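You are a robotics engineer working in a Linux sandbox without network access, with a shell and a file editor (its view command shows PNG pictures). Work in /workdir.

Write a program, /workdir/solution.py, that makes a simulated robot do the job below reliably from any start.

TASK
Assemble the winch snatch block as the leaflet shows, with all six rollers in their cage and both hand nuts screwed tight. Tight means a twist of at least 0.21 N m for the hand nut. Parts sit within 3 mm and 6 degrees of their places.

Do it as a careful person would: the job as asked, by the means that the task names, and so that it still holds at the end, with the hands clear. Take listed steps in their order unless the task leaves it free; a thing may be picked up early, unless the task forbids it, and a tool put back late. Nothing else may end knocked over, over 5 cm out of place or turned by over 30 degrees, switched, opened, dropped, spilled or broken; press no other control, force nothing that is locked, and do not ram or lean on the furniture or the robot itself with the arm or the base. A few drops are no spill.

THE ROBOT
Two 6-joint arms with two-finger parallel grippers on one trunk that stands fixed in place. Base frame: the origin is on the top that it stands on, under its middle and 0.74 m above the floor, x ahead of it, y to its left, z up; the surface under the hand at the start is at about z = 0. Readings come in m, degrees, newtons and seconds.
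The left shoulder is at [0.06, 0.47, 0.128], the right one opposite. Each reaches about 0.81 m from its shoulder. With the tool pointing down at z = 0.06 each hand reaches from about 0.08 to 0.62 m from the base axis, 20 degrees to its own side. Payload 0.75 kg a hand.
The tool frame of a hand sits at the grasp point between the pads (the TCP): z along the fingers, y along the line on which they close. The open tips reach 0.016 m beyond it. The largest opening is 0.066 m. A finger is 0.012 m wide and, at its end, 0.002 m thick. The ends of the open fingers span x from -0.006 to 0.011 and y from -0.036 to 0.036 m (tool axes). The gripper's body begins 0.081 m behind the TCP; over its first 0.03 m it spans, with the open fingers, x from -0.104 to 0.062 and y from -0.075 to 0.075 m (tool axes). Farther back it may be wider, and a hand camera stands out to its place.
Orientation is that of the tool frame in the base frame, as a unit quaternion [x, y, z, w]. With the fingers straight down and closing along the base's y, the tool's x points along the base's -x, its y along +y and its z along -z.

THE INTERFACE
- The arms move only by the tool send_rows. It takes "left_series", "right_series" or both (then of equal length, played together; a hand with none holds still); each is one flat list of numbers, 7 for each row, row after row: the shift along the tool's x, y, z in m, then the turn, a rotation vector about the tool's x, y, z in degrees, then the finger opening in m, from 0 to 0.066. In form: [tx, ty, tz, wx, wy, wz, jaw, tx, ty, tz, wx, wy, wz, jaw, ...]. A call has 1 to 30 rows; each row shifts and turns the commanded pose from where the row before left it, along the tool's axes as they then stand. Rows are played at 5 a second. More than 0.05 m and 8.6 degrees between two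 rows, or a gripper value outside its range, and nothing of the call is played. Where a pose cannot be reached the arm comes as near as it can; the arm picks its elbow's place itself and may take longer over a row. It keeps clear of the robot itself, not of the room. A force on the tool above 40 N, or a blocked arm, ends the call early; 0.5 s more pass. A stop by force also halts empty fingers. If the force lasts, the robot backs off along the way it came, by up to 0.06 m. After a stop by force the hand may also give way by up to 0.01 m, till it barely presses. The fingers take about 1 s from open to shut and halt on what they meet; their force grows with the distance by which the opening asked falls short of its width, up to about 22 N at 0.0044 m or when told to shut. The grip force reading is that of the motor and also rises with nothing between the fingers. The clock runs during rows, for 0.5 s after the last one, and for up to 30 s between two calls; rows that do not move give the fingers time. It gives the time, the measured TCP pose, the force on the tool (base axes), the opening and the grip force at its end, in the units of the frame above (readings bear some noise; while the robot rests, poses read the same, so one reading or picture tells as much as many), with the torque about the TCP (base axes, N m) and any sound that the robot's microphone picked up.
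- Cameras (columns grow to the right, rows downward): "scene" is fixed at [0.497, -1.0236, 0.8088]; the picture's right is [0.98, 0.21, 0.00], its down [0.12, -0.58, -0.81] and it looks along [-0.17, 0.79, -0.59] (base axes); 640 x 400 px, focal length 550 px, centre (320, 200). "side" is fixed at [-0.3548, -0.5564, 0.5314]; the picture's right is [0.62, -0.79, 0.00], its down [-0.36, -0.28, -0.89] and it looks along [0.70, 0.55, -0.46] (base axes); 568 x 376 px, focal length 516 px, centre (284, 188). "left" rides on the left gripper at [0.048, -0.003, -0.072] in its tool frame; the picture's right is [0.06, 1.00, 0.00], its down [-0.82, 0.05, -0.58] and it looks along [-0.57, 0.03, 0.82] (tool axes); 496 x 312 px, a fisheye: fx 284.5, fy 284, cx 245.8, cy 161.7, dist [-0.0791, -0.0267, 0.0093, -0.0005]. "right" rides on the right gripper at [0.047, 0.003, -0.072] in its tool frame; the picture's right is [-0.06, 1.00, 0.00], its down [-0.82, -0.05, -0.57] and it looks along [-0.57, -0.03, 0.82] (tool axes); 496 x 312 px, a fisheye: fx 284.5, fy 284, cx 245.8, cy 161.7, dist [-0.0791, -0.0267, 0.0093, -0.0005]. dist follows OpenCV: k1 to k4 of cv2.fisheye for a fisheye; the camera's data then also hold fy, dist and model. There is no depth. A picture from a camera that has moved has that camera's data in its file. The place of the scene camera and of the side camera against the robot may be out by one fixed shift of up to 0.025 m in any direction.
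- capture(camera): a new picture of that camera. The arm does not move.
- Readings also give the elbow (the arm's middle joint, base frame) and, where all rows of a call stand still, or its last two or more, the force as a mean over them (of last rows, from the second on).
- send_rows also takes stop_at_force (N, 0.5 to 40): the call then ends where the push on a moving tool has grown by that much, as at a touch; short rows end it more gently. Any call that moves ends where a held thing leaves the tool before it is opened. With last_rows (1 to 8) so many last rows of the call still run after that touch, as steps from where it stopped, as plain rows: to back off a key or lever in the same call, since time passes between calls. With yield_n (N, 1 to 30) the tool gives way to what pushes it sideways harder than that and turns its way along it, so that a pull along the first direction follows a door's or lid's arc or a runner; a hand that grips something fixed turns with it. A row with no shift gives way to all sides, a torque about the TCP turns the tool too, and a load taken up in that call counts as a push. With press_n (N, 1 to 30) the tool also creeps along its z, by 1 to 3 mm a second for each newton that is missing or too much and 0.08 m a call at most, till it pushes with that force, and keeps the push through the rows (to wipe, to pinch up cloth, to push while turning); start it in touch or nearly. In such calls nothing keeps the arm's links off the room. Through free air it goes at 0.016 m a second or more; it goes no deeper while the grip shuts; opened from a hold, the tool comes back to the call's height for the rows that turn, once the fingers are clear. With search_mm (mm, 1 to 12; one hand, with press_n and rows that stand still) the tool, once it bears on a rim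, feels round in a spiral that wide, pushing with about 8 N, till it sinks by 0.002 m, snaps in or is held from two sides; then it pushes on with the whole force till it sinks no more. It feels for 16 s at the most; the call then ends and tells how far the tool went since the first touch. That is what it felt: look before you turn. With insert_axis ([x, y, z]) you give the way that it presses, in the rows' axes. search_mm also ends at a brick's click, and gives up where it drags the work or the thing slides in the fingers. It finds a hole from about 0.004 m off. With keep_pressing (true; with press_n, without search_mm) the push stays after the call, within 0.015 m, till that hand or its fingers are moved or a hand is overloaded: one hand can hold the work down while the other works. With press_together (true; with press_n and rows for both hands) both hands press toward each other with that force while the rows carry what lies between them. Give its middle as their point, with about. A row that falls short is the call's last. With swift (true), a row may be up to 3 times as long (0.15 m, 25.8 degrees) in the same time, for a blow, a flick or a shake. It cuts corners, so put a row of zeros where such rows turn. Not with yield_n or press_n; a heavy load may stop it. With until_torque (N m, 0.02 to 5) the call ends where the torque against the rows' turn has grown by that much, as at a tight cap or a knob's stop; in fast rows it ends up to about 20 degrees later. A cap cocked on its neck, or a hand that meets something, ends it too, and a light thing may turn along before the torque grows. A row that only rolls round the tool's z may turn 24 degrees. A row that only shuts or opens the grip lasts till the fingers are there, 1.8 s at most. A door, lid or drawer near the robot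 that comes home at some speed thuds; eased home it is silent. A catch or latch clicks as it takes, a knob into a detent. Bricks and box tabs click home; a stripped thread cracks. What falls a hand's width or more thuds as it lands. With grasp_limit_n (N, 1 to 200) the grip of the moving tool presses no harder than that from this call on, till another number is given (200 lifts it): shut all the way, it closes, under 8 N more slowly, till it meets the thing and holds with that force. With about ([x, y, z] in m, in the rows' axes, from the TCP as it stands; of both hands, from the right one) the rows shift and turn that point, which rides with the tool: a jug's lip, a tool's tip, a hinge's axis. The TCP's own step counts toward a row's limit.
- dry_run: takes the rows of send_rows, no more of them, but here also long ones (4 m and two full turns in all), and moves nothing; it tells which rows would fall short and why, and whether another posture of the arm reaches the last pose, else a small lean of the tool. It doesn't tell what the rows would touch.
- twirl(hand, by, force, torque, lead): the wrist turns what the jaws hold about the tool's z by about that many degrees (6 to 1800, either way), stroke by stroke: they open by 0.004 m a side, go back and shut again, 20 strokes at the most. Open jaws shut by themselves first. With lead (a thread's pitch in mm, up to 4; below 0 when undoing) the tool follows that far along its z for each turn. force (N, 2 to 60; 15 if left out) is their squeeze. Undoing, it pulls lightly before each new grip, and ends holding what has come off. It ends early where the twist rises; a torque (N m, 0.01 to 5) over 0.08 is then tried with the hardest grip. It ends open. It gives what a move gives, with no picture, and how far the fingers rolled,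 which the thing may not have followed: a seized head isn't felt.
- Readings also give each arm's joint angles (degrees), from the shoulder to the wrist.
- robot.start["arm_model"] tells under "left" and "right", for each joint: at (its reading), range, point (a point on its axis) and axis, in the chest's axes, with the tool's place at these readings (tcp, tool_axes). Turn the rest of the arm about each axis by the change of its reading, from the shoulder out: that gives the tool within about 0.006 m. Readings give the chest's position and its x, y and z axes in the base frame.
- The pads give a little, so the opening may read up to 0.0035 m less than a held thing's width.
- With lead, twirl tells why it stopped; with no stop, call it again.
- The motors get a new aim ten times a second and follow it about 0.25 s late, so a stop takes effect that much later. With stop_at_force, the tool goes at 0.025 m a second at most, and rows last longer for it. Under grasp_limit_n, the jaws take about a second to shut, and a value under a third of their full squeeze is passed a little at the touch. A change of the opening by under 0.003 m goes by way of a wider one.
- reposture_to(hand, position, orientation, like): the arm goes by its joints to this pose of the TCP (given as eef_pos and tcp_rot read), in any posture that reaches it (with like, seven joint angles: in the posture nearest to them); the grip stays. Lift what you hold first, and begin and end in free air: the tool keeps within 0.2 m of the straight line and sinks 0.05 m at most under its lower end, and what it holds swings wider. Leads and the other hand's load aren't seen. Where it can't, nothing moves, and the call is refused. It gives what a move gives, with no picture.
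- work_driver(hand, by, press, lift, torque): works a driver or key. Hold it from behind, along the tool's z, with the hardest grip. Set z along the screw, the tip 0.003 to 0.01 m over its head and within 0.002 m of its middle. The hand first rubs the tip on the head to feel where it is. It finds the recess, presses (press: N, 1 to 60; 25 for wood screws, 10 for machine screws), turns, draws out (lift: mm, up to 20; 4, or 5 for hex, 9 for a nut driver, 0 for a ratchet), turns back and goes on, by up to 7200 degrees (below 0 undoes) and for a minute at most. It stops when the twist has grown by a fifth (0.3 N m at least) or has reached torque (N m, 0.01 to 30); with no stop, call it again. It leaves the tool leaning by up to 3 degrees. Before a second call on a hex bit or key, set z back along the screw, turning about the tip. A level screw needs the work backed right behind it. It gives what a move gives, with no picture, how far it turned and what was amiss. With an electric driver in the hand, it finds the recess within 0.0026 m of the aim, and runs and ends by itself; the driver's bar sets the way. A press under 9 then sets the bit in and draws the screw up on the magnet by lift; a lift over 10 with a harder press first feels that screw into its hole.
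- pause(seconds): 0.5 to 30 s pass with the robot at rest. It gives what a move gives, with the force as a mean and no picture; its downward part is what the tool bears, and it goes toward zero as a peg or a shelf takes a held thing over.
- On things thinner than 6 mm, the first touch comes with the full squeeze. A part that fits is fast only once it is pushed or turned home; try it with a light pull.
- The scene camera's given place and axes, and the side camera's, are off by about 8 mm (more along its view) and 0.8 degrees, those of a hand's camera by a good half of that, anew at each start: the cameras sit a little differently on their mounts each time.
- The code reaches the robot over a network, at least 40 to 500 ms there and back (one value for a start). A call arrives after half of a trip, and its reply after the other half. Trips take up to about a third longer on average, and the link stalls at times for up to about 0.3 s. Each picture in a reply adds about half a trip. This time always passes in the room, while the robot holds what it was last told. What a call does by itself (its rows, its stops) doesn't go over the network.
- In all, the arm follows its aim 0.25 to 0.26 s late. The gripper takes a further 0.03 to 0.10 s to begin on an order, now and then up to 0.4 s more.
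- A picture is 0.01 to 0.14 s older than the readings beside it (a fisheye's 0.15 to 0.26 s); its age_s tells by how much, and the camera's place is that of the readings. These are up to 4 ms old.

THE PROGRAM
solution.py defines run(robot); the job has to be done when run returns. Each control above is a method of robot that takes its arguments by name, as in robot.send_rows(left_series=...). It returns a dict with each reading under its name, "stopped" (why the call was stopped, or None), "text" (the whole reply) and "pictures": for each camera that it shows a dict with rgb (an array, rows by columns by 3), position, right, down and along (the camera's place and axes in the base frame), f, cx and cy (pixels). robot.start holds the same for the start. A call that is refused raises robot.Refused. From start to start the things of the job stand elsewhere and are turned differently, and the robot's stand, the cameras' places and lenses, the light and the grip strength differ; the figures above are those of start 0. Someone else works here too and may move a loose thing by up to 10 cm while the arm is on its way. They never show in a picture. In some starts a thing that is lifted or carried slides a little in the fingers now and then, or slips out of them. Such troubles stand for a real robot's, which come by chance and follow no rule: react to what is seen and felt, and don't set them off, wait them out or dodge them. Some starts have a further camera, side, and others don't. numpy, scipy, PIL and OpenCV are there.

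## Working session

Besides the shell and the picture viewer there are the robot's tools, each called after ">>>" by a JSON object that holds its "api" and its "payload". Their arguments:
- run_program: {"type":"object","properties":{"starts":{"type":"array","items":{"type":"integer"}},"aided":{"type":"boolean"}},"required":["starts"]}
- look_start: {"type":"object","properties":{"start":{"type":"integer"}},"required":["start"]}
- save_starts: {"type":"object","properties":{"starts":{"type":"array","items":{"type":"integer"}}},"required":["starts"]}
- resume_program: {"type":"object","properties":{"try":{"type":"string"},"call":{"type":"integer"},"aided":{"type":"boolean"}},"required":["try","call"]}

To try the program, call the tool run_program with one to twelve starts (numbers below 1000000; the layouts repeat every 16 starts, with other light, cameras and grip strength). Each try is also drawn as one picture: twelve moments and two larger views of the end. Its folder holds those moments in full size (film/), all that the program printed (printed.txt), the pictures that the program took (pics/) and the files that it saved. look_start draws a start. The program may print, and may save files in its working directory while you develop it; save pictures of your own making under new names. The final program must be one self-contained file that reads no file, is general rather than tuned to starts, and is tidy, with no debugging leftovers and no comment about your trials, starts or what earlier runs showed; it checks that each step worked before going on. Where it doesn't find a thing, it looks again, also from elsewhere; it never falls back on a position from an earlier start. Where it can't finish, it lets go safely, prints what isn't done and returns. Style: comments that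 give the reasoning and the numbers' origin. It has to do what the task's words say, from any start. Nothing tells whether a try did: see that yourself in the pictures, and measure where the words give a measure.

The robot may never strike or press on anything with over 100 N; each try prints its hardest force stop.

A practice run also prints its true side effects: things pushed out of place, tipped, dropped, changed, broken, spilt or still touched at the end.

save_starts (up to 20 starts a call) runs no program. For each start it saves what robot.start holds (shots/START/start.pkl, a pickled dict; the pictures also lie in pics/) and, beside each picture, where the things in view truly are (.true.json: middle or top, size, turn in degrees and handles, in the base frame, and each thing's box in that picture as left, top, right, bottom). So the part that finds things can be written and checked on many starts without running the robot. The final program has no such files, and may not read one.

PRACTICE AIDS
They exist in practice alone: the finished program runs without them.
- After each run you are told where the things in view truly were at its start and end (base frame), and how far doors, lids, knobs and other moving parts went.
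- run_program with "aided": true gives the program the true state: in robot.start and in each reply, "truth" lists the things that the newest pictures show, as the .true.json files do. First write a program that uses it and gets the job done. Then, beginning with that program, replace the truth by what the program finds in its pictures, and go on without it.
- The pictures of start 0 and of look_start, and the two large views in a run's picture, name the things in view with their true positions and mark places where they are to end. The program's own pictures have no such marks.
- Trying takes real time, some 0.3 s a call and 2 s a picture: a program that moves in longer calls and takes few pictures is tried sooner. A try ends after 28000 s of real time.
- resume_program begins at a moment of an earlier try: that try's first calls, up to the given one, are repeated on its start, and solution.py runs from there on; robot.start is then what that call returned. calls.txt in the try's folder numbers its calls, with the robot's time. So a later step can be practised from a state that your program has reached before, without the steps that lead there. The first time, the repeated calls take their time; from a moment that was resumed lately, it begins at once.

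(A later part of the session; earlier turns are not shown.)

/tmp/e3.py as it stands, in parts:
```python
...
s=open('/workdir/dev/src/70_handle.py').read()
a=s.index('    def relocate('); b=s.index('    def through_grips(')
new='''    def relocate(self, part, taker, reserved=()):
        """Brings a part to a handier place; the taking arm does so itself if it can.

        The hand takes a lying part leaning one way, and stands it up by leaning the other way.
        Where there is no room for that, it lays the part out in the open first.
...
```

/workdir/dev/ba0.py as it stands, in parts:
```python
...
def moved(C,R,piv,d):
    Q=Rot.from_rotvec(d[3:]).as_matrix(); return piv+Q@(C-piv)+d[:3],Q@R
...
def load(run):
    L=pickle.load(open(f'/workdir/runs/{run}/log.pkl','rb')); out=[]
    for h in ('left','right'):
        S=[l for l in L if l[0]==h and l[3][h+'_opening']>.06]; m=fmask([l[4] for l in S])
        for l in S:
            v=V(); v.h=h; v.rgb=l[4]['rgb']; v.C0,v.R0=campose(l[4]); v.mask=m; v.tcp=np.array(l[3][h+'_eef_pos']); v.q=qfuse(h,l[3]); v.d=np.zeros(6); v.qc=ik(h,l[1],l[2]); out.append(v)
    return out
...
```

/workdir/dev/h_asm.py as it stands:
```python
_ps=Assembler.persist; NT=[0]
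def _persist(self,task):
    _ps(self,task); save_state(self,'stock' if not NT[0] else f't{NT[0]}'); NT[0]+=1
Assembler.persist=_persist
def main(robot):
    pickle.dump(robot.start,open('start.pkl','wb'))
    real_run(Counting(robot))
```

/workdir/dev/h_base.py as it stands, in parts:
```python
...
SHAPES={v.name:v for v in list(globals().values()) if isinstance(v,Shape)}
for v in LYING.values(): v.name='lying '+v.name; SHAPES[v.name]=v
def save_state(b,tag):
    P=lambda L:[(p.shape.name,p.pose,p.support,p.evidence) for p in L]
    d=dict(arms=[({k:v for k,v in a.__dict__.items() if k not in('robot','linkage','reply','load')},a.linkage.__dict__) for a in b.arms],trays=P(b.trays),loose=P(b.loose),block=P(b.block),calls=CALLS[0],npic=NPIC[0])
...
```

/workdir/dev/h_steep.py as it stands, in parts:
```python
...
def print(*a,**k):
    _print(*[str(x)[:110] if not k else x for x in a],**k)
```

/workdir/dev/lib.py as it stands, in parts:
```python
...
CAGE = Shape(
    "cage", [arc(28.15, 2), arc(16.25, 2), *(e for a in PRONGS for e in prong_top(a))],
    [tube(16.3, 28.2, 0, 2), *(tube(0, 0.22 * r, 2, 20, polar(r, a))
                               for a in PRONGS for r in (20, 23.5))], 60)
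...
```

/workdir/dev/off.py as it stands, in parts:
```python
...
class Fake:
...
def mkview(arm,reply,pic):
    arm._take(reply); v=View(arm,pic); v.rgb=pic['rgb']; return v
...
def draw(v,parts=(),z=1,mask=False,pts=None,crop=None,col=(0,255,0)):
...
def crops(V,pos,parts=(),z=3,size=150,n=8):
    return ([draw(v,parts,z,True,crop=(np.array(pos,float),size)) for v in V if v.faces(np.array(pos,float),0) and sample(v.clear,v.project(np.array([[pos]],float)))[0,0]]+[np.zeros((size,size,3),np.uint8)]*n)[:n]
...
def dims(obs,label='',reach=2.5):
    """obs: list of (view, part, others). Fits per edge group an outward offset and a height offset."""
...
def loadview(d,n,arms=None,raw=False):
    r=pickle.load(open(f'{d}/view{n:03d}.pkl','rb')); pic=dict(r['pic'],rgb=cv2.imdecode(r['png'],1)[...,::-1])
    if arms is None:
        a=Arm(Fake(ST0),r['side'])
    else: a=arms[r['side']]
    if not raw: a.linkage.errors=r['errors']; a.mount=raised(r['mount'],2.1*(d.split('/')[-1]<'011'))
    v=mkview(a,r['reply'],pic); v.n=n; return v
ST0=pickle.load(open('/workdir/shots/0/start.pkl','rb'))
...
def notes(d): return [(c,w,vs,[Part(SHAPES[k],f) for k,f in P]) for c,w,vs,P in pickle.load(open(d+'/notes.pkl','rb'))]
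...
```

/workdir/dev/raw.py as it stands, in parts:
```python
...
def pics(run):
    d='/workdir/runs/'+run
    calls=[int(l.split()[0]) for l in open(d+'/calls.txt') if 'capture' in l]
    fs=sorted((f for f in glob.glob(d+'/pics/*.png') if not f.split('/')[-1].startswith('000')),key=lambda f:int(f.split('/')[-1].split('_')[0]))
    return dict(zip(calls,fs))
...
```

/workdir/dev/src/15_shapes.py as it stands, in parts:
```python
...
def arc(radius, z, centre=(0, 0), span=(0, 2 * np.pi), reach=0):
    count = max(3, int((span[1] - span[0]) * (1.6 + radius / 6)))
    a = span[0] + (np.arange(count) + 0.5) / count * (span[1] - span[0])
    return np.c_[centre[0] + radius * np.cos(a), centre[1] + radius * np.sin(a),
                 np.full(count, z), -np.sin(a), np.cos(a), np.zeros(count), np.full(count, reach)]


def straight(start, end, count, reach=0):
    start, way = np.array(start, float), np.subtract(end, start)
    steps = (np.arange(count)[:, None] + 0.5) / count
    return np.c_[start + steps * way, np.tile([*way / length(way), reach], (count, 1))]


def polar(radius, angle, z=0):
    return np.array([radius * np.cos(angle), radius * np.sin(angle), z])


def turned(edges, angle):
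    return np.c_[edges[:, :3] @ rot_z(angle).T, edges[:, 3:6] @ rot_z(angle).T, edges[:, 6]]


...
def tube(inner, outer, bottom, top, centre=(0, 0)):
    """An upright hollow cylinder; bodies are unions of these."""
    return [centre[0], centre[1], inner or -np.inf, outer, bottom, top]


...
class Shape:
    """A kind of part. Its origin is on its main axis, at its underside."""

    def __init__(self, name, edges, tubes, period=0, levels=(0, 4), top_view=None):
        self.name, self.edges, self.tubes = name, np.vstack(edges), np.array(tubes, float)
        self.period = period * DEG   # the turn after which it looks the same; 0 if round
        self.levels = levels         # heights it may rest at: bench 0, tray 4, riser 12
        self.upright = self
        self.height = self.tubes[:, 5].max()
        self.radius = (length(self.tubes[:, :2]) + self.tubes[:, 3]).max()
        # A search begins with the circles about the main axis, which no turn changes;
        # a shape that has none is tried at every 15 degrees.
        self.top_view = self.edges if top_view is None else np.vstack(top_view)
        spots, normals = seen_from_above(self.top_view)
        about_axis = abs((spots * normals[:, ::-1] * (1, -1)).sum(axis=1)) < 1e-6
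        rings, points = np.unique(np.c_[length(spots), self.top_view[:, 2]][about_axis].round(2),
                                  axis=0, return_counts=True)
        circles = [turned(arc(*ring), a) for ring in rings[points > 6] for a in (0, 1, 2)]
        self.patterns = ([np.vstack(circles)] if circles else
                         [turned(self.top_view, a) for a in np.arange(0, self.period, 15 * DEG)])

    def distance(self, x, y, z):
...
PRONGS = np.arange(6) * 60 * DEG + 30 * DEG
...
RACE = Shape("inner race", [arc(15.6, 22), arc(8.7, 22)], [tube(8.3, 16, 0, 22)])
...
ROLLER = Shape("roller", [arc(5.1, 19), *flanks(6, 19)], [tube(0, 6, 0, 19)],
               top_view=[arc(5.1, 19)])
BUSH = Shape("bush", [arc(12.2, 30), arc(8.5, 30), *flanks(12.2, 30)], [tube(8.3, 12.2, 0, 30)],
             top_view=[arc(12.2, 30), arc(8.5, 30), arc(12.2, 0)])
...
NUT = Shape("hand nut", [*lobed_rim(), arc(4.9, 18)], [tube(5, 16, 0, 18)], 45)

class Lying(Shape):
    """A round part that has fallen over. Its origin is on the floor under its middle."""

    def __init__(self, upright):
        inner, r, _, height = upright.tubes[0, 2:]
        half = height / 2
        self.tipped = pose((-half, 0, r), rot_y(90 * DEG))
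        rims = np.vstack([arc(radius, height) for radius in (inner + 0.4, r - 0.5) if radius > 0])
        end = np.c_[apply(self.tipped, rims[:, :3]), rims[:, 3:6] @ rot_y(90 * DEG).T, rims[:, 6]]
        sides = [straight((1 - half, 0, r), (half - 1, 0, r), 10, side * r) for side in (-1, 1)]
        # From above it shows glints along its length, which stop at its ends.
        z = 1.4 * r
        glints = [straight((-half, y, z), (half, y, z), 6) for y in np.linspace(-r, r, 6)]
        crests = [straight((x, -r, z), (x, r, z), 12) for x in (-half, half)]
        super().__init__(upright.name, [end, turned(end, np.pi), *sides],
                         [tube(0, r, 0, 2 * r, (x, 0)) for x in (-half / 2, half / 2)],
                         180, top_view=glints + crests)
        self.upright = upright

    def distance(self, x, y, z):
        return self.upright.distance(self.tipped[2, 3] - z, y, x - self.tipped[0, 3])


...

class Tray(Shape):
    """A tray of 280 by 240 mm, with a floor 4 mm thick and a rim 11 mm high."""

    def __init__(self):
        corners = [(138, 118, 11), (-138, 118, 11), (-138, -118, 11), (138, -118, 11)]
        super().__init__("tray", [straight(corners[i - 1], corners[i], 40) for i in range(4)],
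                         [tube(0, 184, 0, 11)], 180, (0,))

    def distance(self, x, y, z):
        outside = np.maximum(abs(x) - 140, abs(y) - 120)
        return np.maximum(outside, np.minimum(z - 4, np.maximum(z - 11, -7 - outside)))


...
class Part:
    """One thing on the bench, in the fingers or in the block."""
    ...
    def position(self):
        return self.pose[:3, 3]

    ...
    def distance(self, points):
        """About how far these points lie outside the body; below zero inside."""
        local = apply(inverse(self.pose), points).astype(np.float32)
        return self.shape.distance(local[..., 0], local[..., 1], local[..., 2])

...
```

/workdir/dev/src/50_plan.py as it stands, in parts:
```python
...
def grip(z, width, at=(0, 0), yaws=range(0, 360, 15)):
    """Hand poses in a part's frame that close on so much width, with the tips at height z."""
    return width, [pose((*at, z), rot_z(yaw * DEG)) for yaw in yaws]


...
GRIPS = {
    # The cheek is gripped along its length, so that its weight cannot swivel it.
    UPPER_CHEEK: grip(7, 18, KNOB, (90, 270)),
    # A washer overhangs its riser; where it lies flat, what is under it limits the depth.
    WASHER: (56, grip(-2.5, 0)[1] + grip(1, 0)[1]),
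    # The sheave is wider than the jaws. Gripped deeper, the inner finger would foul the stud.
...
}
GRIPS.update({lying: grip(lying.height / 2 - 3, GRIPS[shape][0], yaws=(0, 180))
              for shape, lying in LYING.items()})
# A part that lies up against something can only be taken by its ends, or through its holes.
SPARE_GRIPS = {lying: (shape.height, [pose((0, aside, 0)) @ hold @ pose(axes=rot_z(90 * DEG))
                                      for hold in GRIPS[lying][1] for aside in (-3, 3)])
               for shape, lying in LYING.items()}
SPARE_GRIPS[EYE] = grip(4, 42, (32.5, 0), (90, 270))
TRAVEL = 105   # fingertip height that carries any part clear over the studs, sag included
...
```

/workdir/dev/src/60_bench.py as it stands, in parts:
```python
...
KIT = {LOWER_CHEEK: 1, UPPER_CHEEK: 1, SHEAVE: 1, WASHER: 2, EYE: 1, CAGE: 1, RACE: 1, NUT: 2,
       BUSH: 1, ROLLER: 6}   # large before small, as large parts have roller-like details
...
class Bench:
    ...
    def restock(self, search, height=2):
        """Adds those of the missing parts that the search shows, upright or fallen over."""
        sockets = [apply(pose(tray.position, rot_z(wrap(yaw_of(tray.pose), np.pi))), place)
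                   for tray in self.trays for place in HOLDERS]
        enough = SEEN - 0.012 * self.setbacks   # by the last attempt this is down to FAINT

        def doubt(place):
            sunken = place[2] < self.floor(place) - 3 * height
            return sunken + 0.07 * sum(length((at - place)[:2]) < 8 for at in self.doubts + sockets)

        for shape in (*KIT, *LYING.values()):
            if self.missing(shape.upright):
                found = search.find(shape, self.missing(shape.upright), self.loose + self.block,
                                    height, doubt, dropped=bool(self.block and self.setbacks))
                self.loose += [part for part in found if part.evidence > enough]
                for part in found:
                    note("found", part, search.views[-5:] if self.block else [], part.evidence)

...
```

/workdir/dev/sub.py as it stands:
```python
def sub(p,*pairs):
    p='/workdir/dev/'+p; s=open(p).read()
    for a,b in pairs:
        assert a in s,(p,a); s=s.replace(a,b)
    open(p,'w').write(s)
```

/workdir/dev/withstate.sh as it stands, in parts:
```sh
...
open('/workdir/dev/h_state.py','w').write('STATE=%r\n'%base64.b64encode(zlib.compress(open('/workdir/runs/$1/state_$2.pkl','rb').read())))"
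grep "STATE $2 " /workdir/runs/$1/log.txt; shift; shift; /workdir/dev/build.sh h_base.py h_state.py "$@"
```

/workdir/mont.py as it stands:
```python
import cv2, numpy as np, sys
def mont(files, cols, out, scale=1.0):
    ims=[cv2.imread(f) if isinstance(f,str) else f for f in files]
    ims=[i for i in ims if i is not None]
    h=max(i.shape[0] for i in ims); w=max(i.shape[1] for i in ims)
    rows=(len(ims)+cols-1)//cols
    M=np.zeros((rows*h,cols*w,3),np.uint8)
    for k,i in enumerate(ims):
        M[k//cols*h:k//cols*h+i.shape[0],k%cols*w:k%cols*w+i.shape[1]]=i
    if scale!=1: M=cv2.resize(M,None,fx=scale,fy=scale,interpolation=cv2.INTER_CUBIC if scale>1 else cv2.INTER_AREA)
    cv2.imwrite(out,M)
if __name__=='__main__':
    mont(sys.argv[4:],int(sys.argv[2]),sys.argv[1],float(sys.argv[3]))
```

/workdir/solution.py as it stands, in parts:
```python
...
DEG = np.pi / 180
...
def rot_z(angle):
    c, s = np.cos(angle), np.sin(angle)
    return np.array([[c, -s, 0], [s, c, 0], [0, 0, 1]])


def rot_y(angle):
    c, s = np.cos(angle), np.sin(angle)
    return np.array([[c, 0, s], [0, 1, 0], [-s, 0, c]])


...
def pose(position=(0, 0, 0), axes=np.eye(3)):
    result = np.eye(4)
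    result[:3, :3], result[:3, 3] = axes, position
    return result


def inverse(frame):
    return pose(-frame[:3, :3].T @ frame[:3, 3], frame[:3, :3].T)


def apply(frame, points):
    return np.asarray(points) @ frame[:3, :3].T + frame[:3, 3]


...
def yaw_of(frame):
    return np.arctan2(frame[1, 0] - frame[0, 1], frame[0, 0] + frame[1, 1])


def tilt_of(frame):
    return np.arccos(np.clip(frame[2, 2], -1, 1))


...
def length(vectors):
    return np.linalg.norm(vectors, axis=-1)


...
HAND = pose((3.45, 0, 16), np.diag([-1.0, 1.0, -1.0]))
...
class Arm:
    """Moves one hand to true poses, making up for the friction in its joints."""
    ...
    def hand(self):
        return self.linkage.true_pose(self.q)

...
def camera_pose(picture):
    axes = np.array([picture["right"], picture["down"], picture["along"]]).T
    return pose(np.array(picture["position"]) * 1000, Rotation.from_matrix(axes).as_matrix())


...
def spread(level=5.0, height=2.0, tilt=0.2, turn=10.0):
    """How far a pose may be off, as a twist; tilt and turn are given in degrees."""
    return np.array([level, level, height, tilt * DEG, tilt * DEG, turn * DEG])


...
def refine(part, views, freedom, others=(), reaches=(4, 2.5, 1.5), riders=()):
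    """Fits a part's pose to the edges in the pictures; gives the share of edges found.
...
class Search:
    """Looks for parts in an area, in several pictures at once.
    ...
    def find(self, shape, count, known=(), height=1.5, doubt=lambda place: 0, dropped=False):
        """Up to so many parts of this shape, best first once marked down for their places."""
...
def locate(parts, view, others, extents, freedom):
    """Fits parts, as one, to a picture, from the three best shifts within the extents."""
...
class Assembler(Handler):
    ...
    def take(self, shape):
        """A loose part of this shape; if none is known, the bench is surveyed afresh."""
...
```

```bash
cd /workdir && for r in 61 62 71; do echo == $r; grep -n -i "cage\|SETBACK" runs/024_start$r/log.txt | cut -d: -f2- | cut -c1-130 | sed -n '1,200p' | grep -v "held\|guide" | tail -22 | head -12; done; cat dev/pics.py; ls runs/029_start90/pics | tail -4; head -c 600 runs/029_start90/pics/$(ls runs/029_start90/pics | grep json | grep -v true| tail -1)
```

```text
== 61
c746 SETBACK no cage is to be seen
c752 SEATED v165 cage s0.25 [320.1 94.6 12.1][0.0 0.0 4.7] [-0.3 -0.2 12.0][0.0 -0.0 2.1] 0.48 [7.0 21.2 22.6 16.8 13.2 16.1 17.4 
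c756 SEATED v166 cage s0.22 [320.0 94.5 12.1][0.0 0.0 7.1] [-0.3 -0.5 12.0][-0.0 0.0 4.6] 0.49 [5.2 20.5 22.4 18.1 15.4 14.7 16.5 
c760 SEATED v167 cage s0.22 [319.7 94.2 12.1][0.0 0.0 -1.8] [-0.3 -0.4 12.0][0.0 -0.0 -4.7] 0.39 [7.8 20.0 21.2 17.3 15.9 14.0 17.
c764 SEATED v168 cage s0.20 [320.2 94.7 12.1][0.0 0.0 3.6] [-0.2 -0.2 12.0][-0.0 0.0 1.0] 0.34 [10.0 19.7 19.2 16.8 16.4 14.0 16.7
c768 SEATED v169 cage s0.22 [320.6 94.9 12.1][0.0 0.0 -0.8] [-0.3 -0.2 12.0][-0.0 0.0 -3.4] 0.35 [11.5 20.3 19.2 16.1 16.7 14.5 16
c836 found v191 cage s0.25 [335.3 -214.5 14.4][-1.0 0.9 45.0] 0.15
c836 SETBACK no cage is to be seen
c842 SEATED v192 cage s0.23 [319.7 94.7 12.1][0.0 0.0 2.2] [-0.4 -0.2 12.0][0.0 -0.0 -0.5] 0.51 [1.8 18.1 25.3 15.7 14.5 14.4 15.4
c846 SEATED v193 cage s0.22 [320.0 94.4 12.1][0.0 0.0 8.1] [-0.4 -0.4 12.0][-0.0 0.0 5.6] 0.51 [1.7 18.1 23.0 17.5 15.5 14.9 16.3 
c850 SEATED v194 cage s0.23 [319.6 94.3 12.1][0.0 0.0 -1.7] [-0.4 -0.3 12.0][0.0 -0.0 -4.5] 0.50 [2.2 19.4 21.7 17.2 14.3 14.6 17.
c854 SEATED v195 cage s0.19 [320.2 95.1 12.1][0.0 0.0 5.3] [-0.3 -0.2 12.0][-0.0 0.0 2.9] 0.37 [4.5 18.6 20.5 16.8 15.9 15.3 17.6 
== 62
c731 SETBACK no cage is to be seen
c737 SEATED v165 cage s0.28 [358.5 132.6 11.8][0.0 0.0 176.3] [0.5 -0.4 12.0][0.0 -0.0 0.3] 0.38 [20.1 29.4 27.8 15.5 16.2 15.8 20
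c741 SEATED v166 cage s0.23 [358.5 132.4 11.8][0.0 0.0 175.9] [0.5 -0.4 12.0][-0.0 0.0 -0.2] 0.38 [17.6 26.7 23.5 17.9 18.2 15.8 1
c745 SEATED v167 cage s0.24 [358.5 132.4 11.8][0.0 0.0 170.6] [0.4 -0.5 12.0][-0.0 0.0 -5.3] 0.46 [14.4 23.5 23.1 18.6 17.7 16.6 2
c749 SEATED v168 cage s0.31 [358.0 132.3 11.8][0.0 0.0 170.3] [0.4 -0.4 12.0][-0.0 0.0 -5.7] 0.36 [17.0 23.5 22.3 18.6 17.2 16.0 2
c753 SEATED v169 cage s0.23 [358.1 132.0 11.8][0.0 0.0 -179.7] [0.3 -0.5 12.0][0.0 -0.0 4.6] 0.40 [16.1 23.1 23.2 19.8 17.3 16.3 2
c821 found v191 cage s0.22 [318.3 40.3 0.3][-0.0 -0.0 9.5] 0.19
c821 SETBACK no cage is to be seen
c827 SEATED v192 cage s0.28 [357.8 131.9 11.8][0.0 0.0 -177.4] [0.4 -0.4 12.0][0.0 -0.0 6.6] 0.38 [20.2 28.2 25.5 15.5 15.9 17.2 2
c831 SEATED v193 cage s0.24 [358.2 132.4 11.8][0.0 0.0 175.3] [0.4 -0.4 12.0][-0.0 0.0 -0.8] 0.36 [19.1 26.1 22.3 17.6 16.6 16.6 2
c835 SEATED v194 cage s0.24 [358.3 132.3 11.8][0.0 0.0 172.8] [0.4 -0.5 12.0][0.0 -0.0 -3.1] 0.40 [17.2 24.5 22.0 17.4 16.6 16.9 2
c839 SEATED v195 cage s0.29 [357.9 132.5 11.8][0.0 0.0 171.4] [0.4 -0.4 12.0][-0.0 0.0 -4.7] 0.34 [19.2 24.5 22.0 17.8 16.3 16.6 2
== 71
c1030 SETBACK no cage is to be seen
c1036 SEATED v208 cage s0.30 [231.3 96.6 12.0][-0.0 0.0 167.2] [-0.2 0.1 12.0][-0.0 -0.0 -5.2] 0.36 [23.9 27.4 15.8 13.7 17.1 16.1
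c1040 SEATED v209 cage s0.23 [231.3 96.3 12.0][-0.0 0.0 169.1] [-0.1 0.4 12.0][0.0 0.0 -3.6] 0.44 [16.5 24.6 20.3 15.8 18.4 18.6 2
c1044 SEATED v210 cage s0.30 [231.8 96.2 12.0][-0.0 0.0 169.3] [-0.2 0.3 12.0][0.0 0.0 -3.0] 0.43 [16.8 23.3 19.7 17.0 20.2 18.8 2
c1048 SEATED v211 cage s0.27 [231.0 96.1 12.0][-0.0 0.0 171.8] [-0.3 0.2 12.0][-0.0 -0.0 -0.6] 0.42 [16.4 22.8 21.1 15.8 18.5 17.7
c1052 SEATED v212 cage s0.30 [231.1 95.9 12.0][-0.0 0.0 173.0] [-0.1 0.2 12.0][0.0 0.0 0.9] 0.44 [16.2 21.7 21.9 16.2 17.8 16.4 21
c1120 found v234 cage s0.20 [172.4 46.8 4.2][0.0 -0.0 31.2] 0.17
c1120 SETBACK no cage is to be seen
c1126 SEATED v235 cage s0.27 [231.4 96.5 12.0][-0.0 0.0 171.8] [-0.1 0.2 12.0][-0.0 -0.0 -0.7] 0.39 [18.1 24.1 19.2 17.1 18.0 16.0
c1130 SEATED v236 cage s0.22 [231.4 96.2 12.0][-0.0 0.0 169.3] [-0.0 0.5 12.0][0.0 0.0 -3.2] 0.42 [14.3 22.6 20.8 17.9 17.3 18.4 2
c1134 SEATED v237 cage s0.30 [231.4 96.2 12.0][-0.0 0.0 173.2] [-0.2 0.2 12.0][0.0 0.0 0.9] 0.43 [15.3 22.1 20.5 17.5 18.0 17.7 23
c1138 SEATED v238 cage s0.26 [231.0 96.3 12.0][-0.0 0.0 171.4] [-0.2 0.1 12.0][-0.0 -0.0 -0.9] 0.41 [15.4 21.4 21.6 16.8 17.3 17.2
# usage: pics.py rundir size zoom view[:note] ...   crops round the noted part with the noted poses drawn
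from off import *
d=glob.glob('/workdir/runs/'+sys.argv[1])[0]; size,z=int(sys.argv[2]),int(sys.argv[3]); N=pickle.load(open(d+'/notes.pkl','rb')); ims=[]
args=[]
for a in sys.argv[4:]: args+=[a] if a[0].isdigit() else [f'{n[2][-1]}:{a}' for n in N if n[1]==a]
for a in args:
    n,_,w=a.partition(':'); n=int(n); v=loadview(d,n); m=[x for x in N if n in x[2] and w in x[1]]
    P=[Part(SHAPES[k],f) for k,f in m[-1][3]] if m else []
    c=apply(P[0].pose,(0,0,P[0].shape.height*.7)) if P else v.hand[:3,3]
    im=draw(v,P,z,crop=(c,size) if size else None); cv2.putText(im,f'{n} {m[-1][1] if m else ""}',(2,12),0,.45,(255,255,0)); ims.append(im)
mont(ims,max(1,min(len(ims),1600//ims[0].shape[1])),'/workdir/v/a.png')
994_left.json
994_left.png
999_left.json
999_left.png
{"position": [0.4097, 0.0325, 0.1159], "right": [0.6675, 0.7432, -0.0442], "down": [0.5299, -0.4326, 0.7295], "along": [0.5231, -0.5104, -0.6825], "f": 284.5, "cx": 245.8, "cy": 161.7, "fy": 284.0, "dist": [-0.0791, -0.0267, 0.0093, -0.0005], "model": "fisheye", "age_s": 0.184}
```

```bash
cd /workdir && cat > /tmp/c1.py <<'E'
from off import *
ims=[]
for r in(61,62,71):
    d=f'/workdir/runs/024_start{r}'; N=notes(d)
    c,w,vs,P=next(n for n in N if n[1]=='found' and n[2] and n[3][0].shape is CAGE)
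    for n in vs[::-1]:
        T=pickle.load(open(f'{d}/truth{n:03d}.pkl','rb'))
        T=T if isinstance(T,list) else T.get('things') or [t for v in T.values() for t in (v['things'] if isinstance(v,dict) else v)]
        t=[t for t in T if 'cage' in t['name']]
        if t: break
    print(r,c,vs,{k:v for k,v in t[0].items() if k in('centre','size','yaw','foot_top_z','tilt')},list(t[0]))
    ims+=crops([loadview(d,n) for n in vs],np.array(t[0]['centre'])*1000,z=3,size=300,n=5)
mont(ims,5,'/workdir/v/a.png')
E
./py /tmp/c1.py
```

```text
61 396 [54, 55, 56, 57, 58] {'centre': [0.182, 0.377, 0.027], 'size': [0.056, 0.056, 0.02], 'yaw': -96.0, 'tilt': 95, 'foot_top_z': [-0.012, 0.066]} ['name', 'centre', 'size', 'yaw', 'tilt', 'foot_top_z']
62 381 [54, 55, 56, 57, 58] {'centre': [0.318, 0.036, 0.01], 'size': [0.056, 0.056, 0.02], 'yaw': 99.0, 'tilt': 180, 'foot_top_z': [0.0, 0.02]} ['name', 'centre', 'size', 'yaw', 'tilt', 'foot_top_z']
71 680 [97, 98, 99, 100, 101] {'centre': [0.171, 0.047, 0.025], 'size': [0.056, 0.056, 0.02], 'yaw': 94.0, 'tilt': 40, 'foot_top_z': [-0.008, 0.058]} ['name', 'centre', 'size', 'yaw', 'tilt', 'foot_top_z']
```

View /workdir/v/a.png

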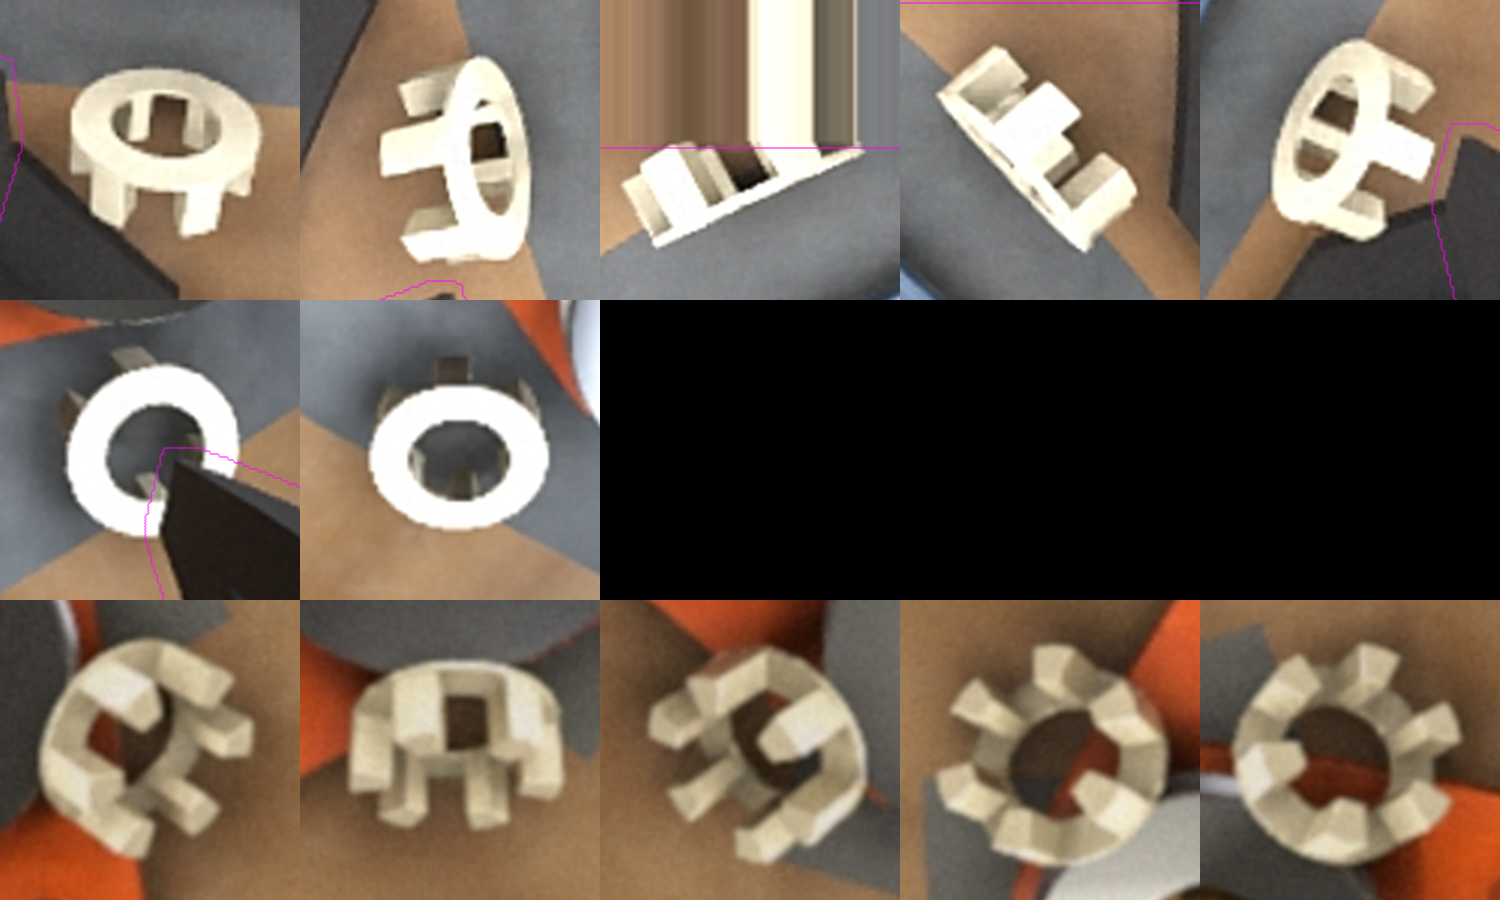

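```bash
cd /workdir && sed -n '1,/    def outline/p' dev/src/30_view.py; sed -n '/    def novelty/,$p' dev/src/30_view.py; cat dev/src/10_geom.py | grep -n "^def\|\"\"\""; cat dev/drops.py | head -20
```

```text
# ---------------------------------------------------------------------------- pictures

# Brightness and two colour differences; the latter weigh more, since shadows spare them.
OPPONENT = np.array([[0.58, 0.58, 0.58], [1.2, -1.2, 0], [0.6, 0.6, -1.2]], np.float32)
LEVELS = 32   # colours are kept as 16-bit integers with this many steps a grey level


def camera_pose(picture):
    axes = np.array([picture["right"], picture["down"], picture["along"]]).T
    return pose(np.array(picture["position"]) * 1000, Rotation.from_matrix(axes).as_matrix())


def sample(image, pixels):
    """The image at a two-dimensional array of pixel positions; zero outside it."""
    return cv2.remap(image, np.ascontiguousarray(pixels, np.float32), None, cv2.INTER_LINEAR)


class View:
    """One picture of a hand's fisheye camera, with the arm's readings at that moment."""

    def __init__(self, arm, picture):
        self.arm, self.q, self.opening = arm, arm.q, arm.opening
        self.focal = np.array([picture["f"], picture["fy"]])
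        self.centre = np.array([picture["cx"], picture["cy"]])
        self.distortion = [*picture["dist"][::-1], 1]
        # A root curve evens out the contrast between shade and glare.
        tones = 24 * np.sqrt(np.asarray(picture["rgb"], np.float32) + 15)
        colours = cv2.GaussianBlur(tones @ OPPONENT.T, (0, 0), 0.8)
        self.colours = (colours * LEVELS).astype(np.int16)
        self.grain = np.median(length(np.diff(colours[:150], axis=1)))
        self.place()

    def camera_with(self, errors):
        hand = self.arm.linkage.true_pose(self.q, errors)
        return hand @ pose(axes=rot(errors[MOUNT])) @ self.arm.mount

    def place(self):
        """Works out where the camera stood, and which pixels the fingers leave clear."""
        self.hand = self.arm.linkage.true_pose(self.q)
        self.camera = self.camera_with(self.arm.linkage.errors)
        clear = np.zeros(self.colours.shape[:2], np.uint8)
        cv2.circle(clear, tuple(self.centre.astype(int).tolist()), 272, 1, -1)   # the lens's rim
        for side in (-1, 1):
            corners = finger_corners(self.opening, side)
            for lower, upper in zip(corners, corners[1:]):
                pixels = self.project(apply(self.hand, np.linspace(lower, upper, 5)))
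                cv2.fillConvexPoly(clear, cv2.convexHull(np.int32(pixels.reshape(-1, 2))), 0)
        self.clear = cv2.erode(clear, np.ones((7, 7), np.uint8), borderValue=0)

    def project(self, points, camera=None):
        camera = self.camera if camera is None else camera
        local = (points - camera[:3, 3]) @ camera[:3, :3]
        off_axis = np.hypot(local[..., 0], local[..., 1]) + 1e-9
        angle = np.minimum(np.arctan2(off_axis, local[..., 2]), 1.35)
        scale = angle * np.polyval(self.distortion, angle * angle) / off_axis
        return self.centre + self.focal * local[..., :2] * scale[..., None]

    def faces(self, position, radius):
        """Whether a thing of this size is at least partly in the picture, and not too aslant."""
        sight = position - self.camera[:3, 3]
        beyond = abs(self.project(position) - self.centre) - self.centre
        return ((beyond < self.focal * radius / length(sight)).all()
                and -sight[2] > 0.6 * length(sight))

    def outline(self, edges, frame):
    def novelty(self, part):
        """How far the colours within a part's outline lie from all those round about it."""
        pixels = self.outline(part.shape.edges, part.pose)[1]
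        middle, radius = cv2.minEnclosingCircle(np.float32(pixels))
        ring = np.vstack([turned(arc(radius * scale + 2, 0), a)[:, :2]
                          for scale in (1.1, 1.4) for a in (0, 1)])
        inside = sample(self.colours, middle + np.multiply.outer((0.3, 0.7), pixels - middle))
        outside = sample(self.colours, [middle + ring]) / LEVELS
        return length(inside.reshape(-1, 1, 3) / LEVELS - outside).min(axis=1).mean()

    def plan(self, area, z, scale=1):
        """The picture laid onto an area (corner, size) at height z, at so many mm a pixel.

        Gives the window of the area that it covers, the colours there and which are valid.
        """
        xs, ys = (corner + scale * (np.arange(size // (4 * scale)) * 4 + 1.5)
                  for corner, size in np.transpose(area))
        grid = np.stack([*np.meshgrid(xs, ys), np.full((len(ys), len(xs)), z)], axis=-1)
        # Beyond 50 degrees from the vertical a picture is too coarse to be of use.
        steep = length(grid - self.camera[:3, 3]) < (self.camera[2, 3] - z) / np.cos(50 * DEG)
        pixels = self.project(grid).astype(np.float32)
        x, y, w, h = np.maximum(cv2.boundingRect(sample(self.clear, pixels) * steep), (0, 0, 1, 1))
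        pixels, steep = (cv2.resize(coarse[y:y + h, x:x + w], None, fx=4, fy=4)
                         for coarse in (pixels, steep.astype(np.uint8)))
        return (np.s_[4 * y:4 * (y + h), 4 * x:4 * (x + w)],
                sample(self.colours, pixels).astype(np.float32) / LEVELS,
                sample(self.clear, pixels) * steep)
3:def rot_z(angle):
8:def rot_y(angle):
13:def rot(vector):
17:def rotvec(matrix):
21:def pose(position=(0, 0, 0), axes=np.eye(3)):
27:def inverse(frame):
31:def apply(frame, points):
35:def raised(frame, height):
39:def nudged(frame, twist):
40:    """The pose shifted by twist[:3] and turned about its own origin by twist[3:]."""
44:def twist_between(old, new):
48:def yaw_of(frame):
52:def tilt_of(frame):
56:def wrap(angle, period=2 * np.pi):
60:def length(vectors):
64:def first(option):
68:def apart(one, other):
69:    """Level distance between two poses."""
import glob,re,sys
for f in sorted(glob.glob(f'/workdir/runs/{sys.argv[1]}*/log.txt')):
    print('==',f.split('/')[-2]); on=False; out=''; last=''
    for l in open(f):
        w=l.split()
        if len(w)<2 or not re.match(r'c\d+',w[0]): print(l.rstrip()[:150]); continue
        if w[1]=='DROP': on=True; out=w[0]+' '+re.sub(r' \[.*','',' '.join(w[2:]))+':'; nf=0
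        elif w[1]=='STATE' and on: print('  ',out[:330],'OK'); on=False
        elif w[1]=='found' and on and nf<2:
            m=re.match(r'c\d+ found (v\d+) (.*) s\S+ \[\S+ \S+ (\S+)\]\[(\S+) (\S+) \S+\] (\S+)',l); nf+=1
            out+=f' {m[1]}{" lying"*m[2].startswith("ly")} z{float(m[3]):.0f} t{(float(m[4])**2+float(m[5])**2)**.5:.0f} e{m[6]}'
        elif w[1]=='SETBACK' and 'purpose' not in l:
            t=' '.join(w[2:]).replace('the ','')[:38]
            if on: out+=' ;'+(t if t!=last else '"')
            else: print('   other',w[0],t)
            last=t
    if on: print('  ',out[:330],'FAILED')
```

```bash
cd /workdir && cp -r dev/src dev/src_029 && cat > /tmp/e4.py <<'E'
from sub import sub
p='/workdir/dev/src/15_shapes.py'; s=open(p).read()
a=s.index('class Lying(Shape):'); b=s.index('class Tray(Shape):')
new='''def lying(shape, period=180):
    """A round steel part on its side. Its origin is on the floor under its middle."""
    inner, r, _, height = shape.tubes[0, 2:]
    half = height / 2
    tipped = pose((-half, 0, r), rot_y(90 * DEG))
    end = moved(np.vstack([arc(rim, height) for rim in (inner + 0.4, r - 0.5) if rim > 0]), tipped)
    sides = [straight((1 - half, 0, r), (half - 1, 0, r), 10, side * r) for side in (-1, 1)]
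    # From above it shows glints along its length, which stop at its ends.
    z = 1.4 * r
    glints = [straight((-half, y, z), (half, y, z), 6) for y in np.linspace(-r, r, 6)]
    crests = [straight((x, -r, z), (x, r, z), 12) for x in (-half, half)]
    return Shape(shape.name, [end, turned(end, np.pi), *sides],
                 [tube(0, r, 0, 2 * r, (x, 0)) for x in (-half / 2, half / 2)],
                 period, top_view=glints + crests, upright=shape, tipped=tipped)


def lying_cage():
    """On its side the cage rests on its ring and two prongs, which point 5 degrees down."""
    tipped = pose((-10, 0, 28), rot_y(95 * DEG))
    edges = moved(np.vstack([CAGE.edges, *UNDERSIDES[CAGE]]), tipped)
    top_view = edges[(edges[:, 2] > 30) & (length(edges[:, 1:3] - (0, 27)) > 24)]
    top_view[:, 2] = 6 * np.round(top_view[:, 2] / 6)   # a search goes plane by plane
    return Shape(CAGE.name, [edges], [tube(0, 12, 0, 56, (0, y)) for y in (-18, 0, 18)], 360,
                 top_view=[top_view], upright=CAGE, tipped=tipped)


def inverted(shape):
    tipped = pose((0, 0, shape.height), np.diag([-1, 1, -1]))
    edges = [moved(edge, tipped) for edge in UNDERSIDES[shape]]
    return Shape(shape.name, edges, [tube(*shape.tubes[0, 2:4], 0, shape.height)],
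                 shape.period / DEG, upright=shape, tipped=tipped)


# Two of the parts that can fall over are not alike at both ends. The nut has a round boss
# below, and only from there does its thread take.
UNDERSIDES = {
    NUT: [arc(11.8, 0), arc(6.2, 0), arc(15.7, 3)],
    CAGE: [arc(28.15, 0), arc(16.25, 0),
           *(straight(polar(27.85, a, 2), polar(27.85, a, 20), 4)
             for a in np.r_[PRONGS - 12 * DEG, PRONGS + 12 * DEG])],
}
INVERTED = {shape: inverted(shape) for shape in UNDERSIDES}
LYING = {CAGE: lying_cage(), RACE: lying(RACE), NUT: lying(NUT, 360), BUSH: lying(BUSH),
         ROLLER: lying(ROLLER)}


'''
open(p,'w').write(s[:a]+new+s[b:])
sub('src/15_shapes.py',
('''def turned(edges, angle):
    return np.c_[edges[:, :3] @ rot_z(angle).T, edges[:, 3:6] @ rot_z(angle).T, edges[:, 6]]
''','''def moved(edges, frame):
    return np.c_[apply(frame, edges[:, :3]), edges[:, 3:6] @ frame[:3, :3].T, edges[:, 6]]


def turned(edges, angle):
    return moved(edges, pose(axes=rot_z(angle)))
'''),
('''levels=(0, 4), top_view=None):
''','''levels=(0, 4), top_view=None,
                 upright=None, tipped=np.eye(4)):
'''),
('''        self.upright = self
''','''        # A part that has fallen over has a shape of its own, in which the upright one is tipped.
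        self.upright, self.tipped = upright or self, tipped
'''),
('''        local = apply(inverse(self.pose), points).astype(np.float32)
        return self.shape.distance(''','''        local = apply(inverse(self.pose @ self.shape.tipped), points).astype(np.float32)
        return self.shape.upright.distance('''))
sub('src/50_plan.py',
('''GRIPS.update({lying: grip(lying.height / 2 - 3, GRIPS[shape][0], yaws=(0, 180))
              for shape, lying in LYING.items()})
''','''GRIPS.update({fallen: grip(fallen.height / 2 - 3, GRIPS[shape][0], yaws=(0, 180))
              for shape, fallen in LYING.items()})
GRIPS[INVERTED[NUT]] = grip(5, 30, yaws=range(0, 360, 45))
GRIPS[INVERTED[CAGE]] = grip(7, 56, yaws=range(0, 360, 60))
'''),
('''SPARE_GRIPS = {lying: (shape.height, [pose((0, aside, 0)) @ hold @ pose(axes=rot_z(90 * DEG))
                                      for hold in GRIPS[lying][1] for aside in (-3, 3)])
               for shape, lying in LYING.items()}
''','''SPARE_GRIPS = {fallen: (shape.height, [pose((0, aside, 0)) @ hold @ pose(axes=rot_z(90 * DEG))
                                       for hold in GRIPS[fallen][1] for aside in (-3, 3)])
               for shape, fallen in LYING.items()}
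'''))
sub('src/60_bench.py',('for shape in (*KIT, *LYING.values()):','for shape in (*KIT, *INVERTED.values(), *LYING.values()):'))
for f in('off.py','h_base.py'):
    sub(f,("for v in LYING.values(): v.name='lying '+v.name; SHAPES[v.name]=v\n","for v in LYING.values(): v.name='lying '+v.name; SHAPES[v.name]=v\nfor v in INVERTED.values(): v.name='inverted '+v.name; SHAPES[v.name]=v\n"))
E
./py /tmp/e4.py; dev/build.sh h_base.py h_asm.py; cp dev/final_029.txt solution.py
cat >> dev/off.py <<'E'
def rawview(run,call,opening=66):
    import raw; f=raw.pics(run)[call]; pic=dict(json.load(open(f[:-3]+'json')),rgb=cv2.imread(f)[...,::-1]); side=f[:-4].split('_')[-1]
    a=Arm(Fake(ST0),side); t=camera_pose(pic)@inverse(a.mount)@inverse(HAND)
    return mkview(a,{side+'_eef_pos':t[:3,3]/1000,side+'_tcp_rot':Rotation.from_matrix(t[:3,:3]).as_quat(),side+'_opening':opening/1000},pic)
E
cat > /tmp/c2.py <<'E'
from off import *
I=INVERTED[NUT]; ims=[]; obs=[]
for c,h in((1398,64),(1403,25.5),(1480,64),(1485,25.5),(1563,64),(1568,25.5),(1652,64),(1657,25.5),(1433,42),(1437,42),(1441,42),(1445,42)):
    v=rawview('029_start90',c); p=Part(I,v.hand@pose((3,0,-h)))
    locate([p],v,[],(12,12,0),spread(3,5,2)); refine(p,[v],spread(3,5,2)); obs.append((v,p,[]))
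    U=[Part(NUT,p.pose@pose(axes=rot_z(a*DEG))) for a in range(0,45,9)]; s=[refine(u,[v],spread(3,.7,.2)) for u in U]
    print(c,round(p.support,2),np.round(s,2),(inverse(v.hand)@p.pose)[:3,3]); ims.append(draw(v,[p],3,crop=(apply(p.pose,(0,0,16)),266)))
dims(obs); mont(ims,6,'/workdir/v/a.png')
E
./py /tmp/c2.py
```

```text
1398 0.67 [0.39 0.39 0.37 0.34 0.33] [  2.81  -1.69 -58.52]
1403 0.77 [0.26 0.31 0.34 0.24 0.32] [  1.21  -0.19 -20.53]
1480 0.71 [0.43 0.38 0.38 0.4  0.4 ] [  4.57  -3.8  -57.84]
1485 0.67 [0.27 0.32 0.3  0.31 0.29] [  1.84  -1.05 -20.22]
1563 0.75 [0.38 0.4  0.4  0.4  0.4 ] [ -1.91  -1.27 -59.31]
1568 0.76 [0.3  0.35 0.36 0.37 0.33] [  1.75  -0.43 -18.51]
1652 0.71 [0.4  0.38 0.39 0.37 0.34] [ -0.76   0.64 -57.83]
1657 0.68 [0.37 0.34 0.34 0.35 0.36] [  0.64  -0.95 -18.65]
1433 0.72 [0.39 0.32 0.33 0.35 0.36] [ -4.07  -3.5  -41.31]
1437 0.69 [0.36 0.32 0.37 0.39 0.36] [ -5.64  -1.16 -39.42]
1441 0.67 [0.34 0.37 0.35 0.32 0.38] [ -5.4    2.97 -38.25]
1445 0.69 [0.34 0.34 0.35 0.37 0.36] [ -1.38  -4.98 -39.19]
inverted hand nut  12 [-12,2,18] dr+0.03 dz+0.19 s0.61; [-16,2,15] dr+0.03 dz-0.76 s0.93
```

View /workdir/v/a.png

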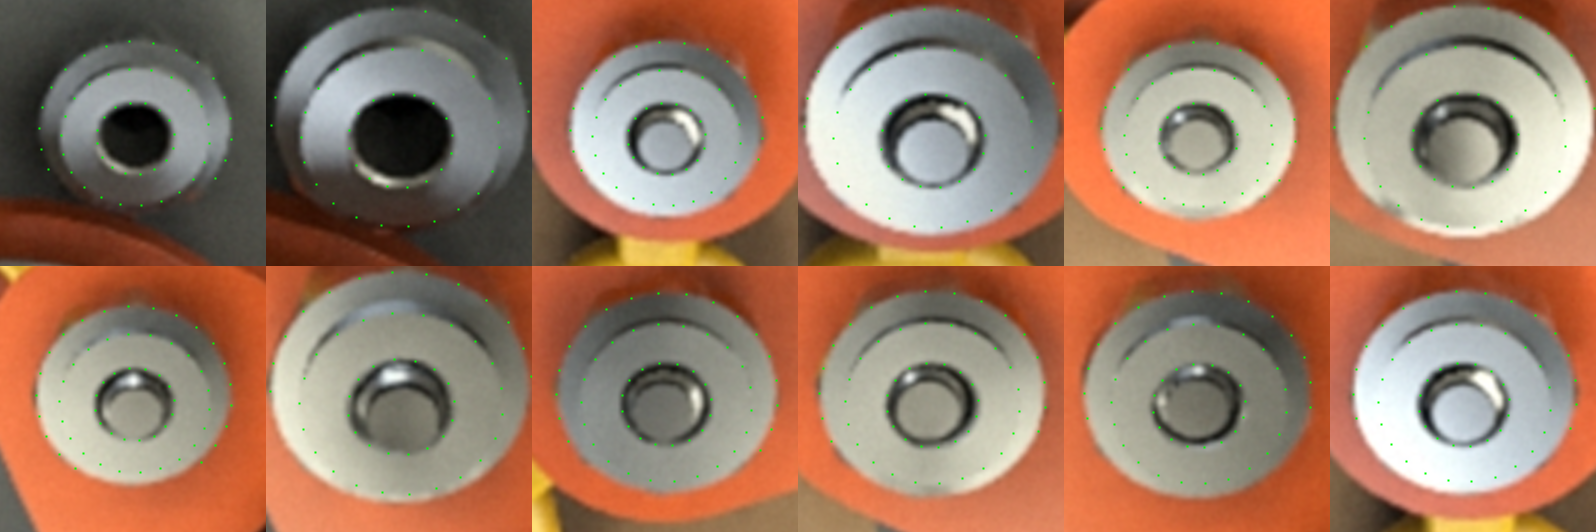

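```bash
cd /workdir && cat > /tmp/e5.py <<'E'
from sub import sub
sub('src/15_shapes.py',('arc(15.7, 3)]','arc(15.7, 4)]'))
E
./py /tmp/e5.py; dev/build.sh h_base.py h_asm.py; cp dev/final_029.txt solution.py
cat > /tmp/c3.py <<'E'
from off import *
R={NUT:[],CAGE:[]}
for d in sorted(glob.glob('/workdir/runs/02[12]_*')):
    for c,w,vs,P in notes(d):
        if w=='sighted' and P[0].shape in R:
            v=loadview(d,vs[-1]); p=P[0]; s=refine(p,[v],spread(3,.7,.2)); q=Part(INVERTED[p.shape],p.pose)
            t=locate([q],v,[],(5,5,0),spread(3,3,.2))
            if s>.29: R[p.shape].append((s,t))
for k,v in R.items():
    v=np.array(v); print(k.name,len(v),v.mean(0),v.min(0),v.max(0),np.sort(v[:,1]-v[:,0])[-5:])
E
(./py /tmp/c3.py > /tmp/o3.txt &) ; cat > /tmp/c4.py <<'E'
from off import *
ims=[]
for r,vs,c in((61,range(54,59),(182,377)),(62,range(54,59),(318,36)),(71,range(97,102),(171,47))):
    d=f'/workdir/runs/024_start{r}'; V=[loadview(d,n) for n in vs]; S=Search(V,(np.array(c)-160,(320,320))); best=[]
    for sh in(CAGE,INVERTED[CAGE],LYING[CAGE]):
        t=time.time(); F=S.find(sh,3,[],2,dropped=True)
        print(r,sh.name,round(time.time()-t),[(round(p.evidence,2),round(p.support,2),p.position.round().tolist(),round(yaw_of(p.pose)/DEG),round(tilt_of(p.pose)/DEG)) for p in F]); best+=F
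    p=max(best,key=lambda p:p.evidence); ims+=crops(V,(*c,20),[p],z=3,size=300,n=4)
mont(ims,4,'/workdir/v/a.png')
E
./py /tmp/c4.py; cat /tmp/o3.txt
```

```text
61 cage 3 [(np.float64(0.09), np.float64(0.11), [181.0, 377.0, 3.0], 15, 0), (np.float64(0.07), np.float64(0.09), [212.0, 450.0, -1.0], 42, 0), (np.float64(0.06), np.float64(0.08), [254.0, 443.0, 0.0], 11, 0)]
61 inverted cage 3 [(np.float64(0.15), np.float64(0.13), [179.0, 373.0, 15.0], 24, 4), (np.float64(-0.05), np.float64(0.26), [291.0, 528.0, 43.0], 44, 18), (np.float64(-0.08), np.float64(0.12), [251.0, 444.0, -1.0], -4, 0)]
61 lying cage 30 [(np.float64(0.57), np.float64(0.56), [184.0, 373.0, 0.0], 177, 0), (np.float64(-0.04), np.float64(0.18), [249.0, 518.0, -2.0], 95, 0), (np.float64(-0.06), np.float64(0.15), [254.0, 501.0, 3.0], -90, 0)]
62 cage 2 [(np.float64(0.15), np.float64(0.22), [318.0, 40.0, 0.0], 21, 0), (np.float64(0.15), np.float64(0.2), [360.0, 132.0, 10.0], 13, 0), (np.float64(0.1), np.float64(0.13), [248.0, 140.0, 5.0], 16, 0)]
62 inverted cage 3 [(np.float64(0.44), np.float64(0.66), [318.0, 40.0, 0.0], 16, 0), (np.float64(0.22), np.float64(0.39), [332.0, -129.0, -4.0], 23, 1), (np.float64(0.14), np.float64(0.41), [357.0, 133.0, 14.0], 38, 4)]
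62 lying cage 28 [(np.float64(-0.0), np.float64(0.1), [353.0, 130.0, 1.0], -122, 0), (np.float64(-0.03), np.float64(0.08), [315.0, 45.0, -1.0], 144, 0), (np.float64(-0.05), np.float64(0.33), [451.0, 18.0, 22.0], 88, 29)]
71 cage 2 [(np.float64(0.16), np.float64(0.2), [232.0, 97.0, 10.0], 29, 0), (np.float64(0.1), np.float64(0.12), [180.0, 52.0, 2.0], 40, 0), (np.float64(0.08), np.float64(0.14), [254.0, -99.0, 4.0], 31, 0)]
71 inverted cage 3 [(np.float64(0.28), np.float64(0.38), [232.0, 97.0, 11.0], 41, 0), (np.float64(0.21), np.float64(0.16), [172.0, 46.0, 7.0], 37, 0), (np.float64(0.17), np.float64(0.14), [330.0, 158.0, 3.0], -4, 0)]
71 lying cage 27 [(np.float64(0.04), np.float64(0.12), [229.0, 95.0, 4.0], -122, 0), (np.float64(-0.09), np.float64(0.1), [231.0, -88.0, 1.0], 3, 0), (np.float64(-0.11), np.float64(0.06), [51.0, 19.0, -1.0], 18, 0)]
hand nut 144 [0.71 0.27] [0.46 0.2 ] [0.88 0.36] [-0.27 -0.24 -0.22 -0.22 -0.19]
cage 55 [0.78 0.36] [0.68 0.29] [0.89 0.45] [-0.35 -0.33 -0.33 -0.32 -0.31]
```

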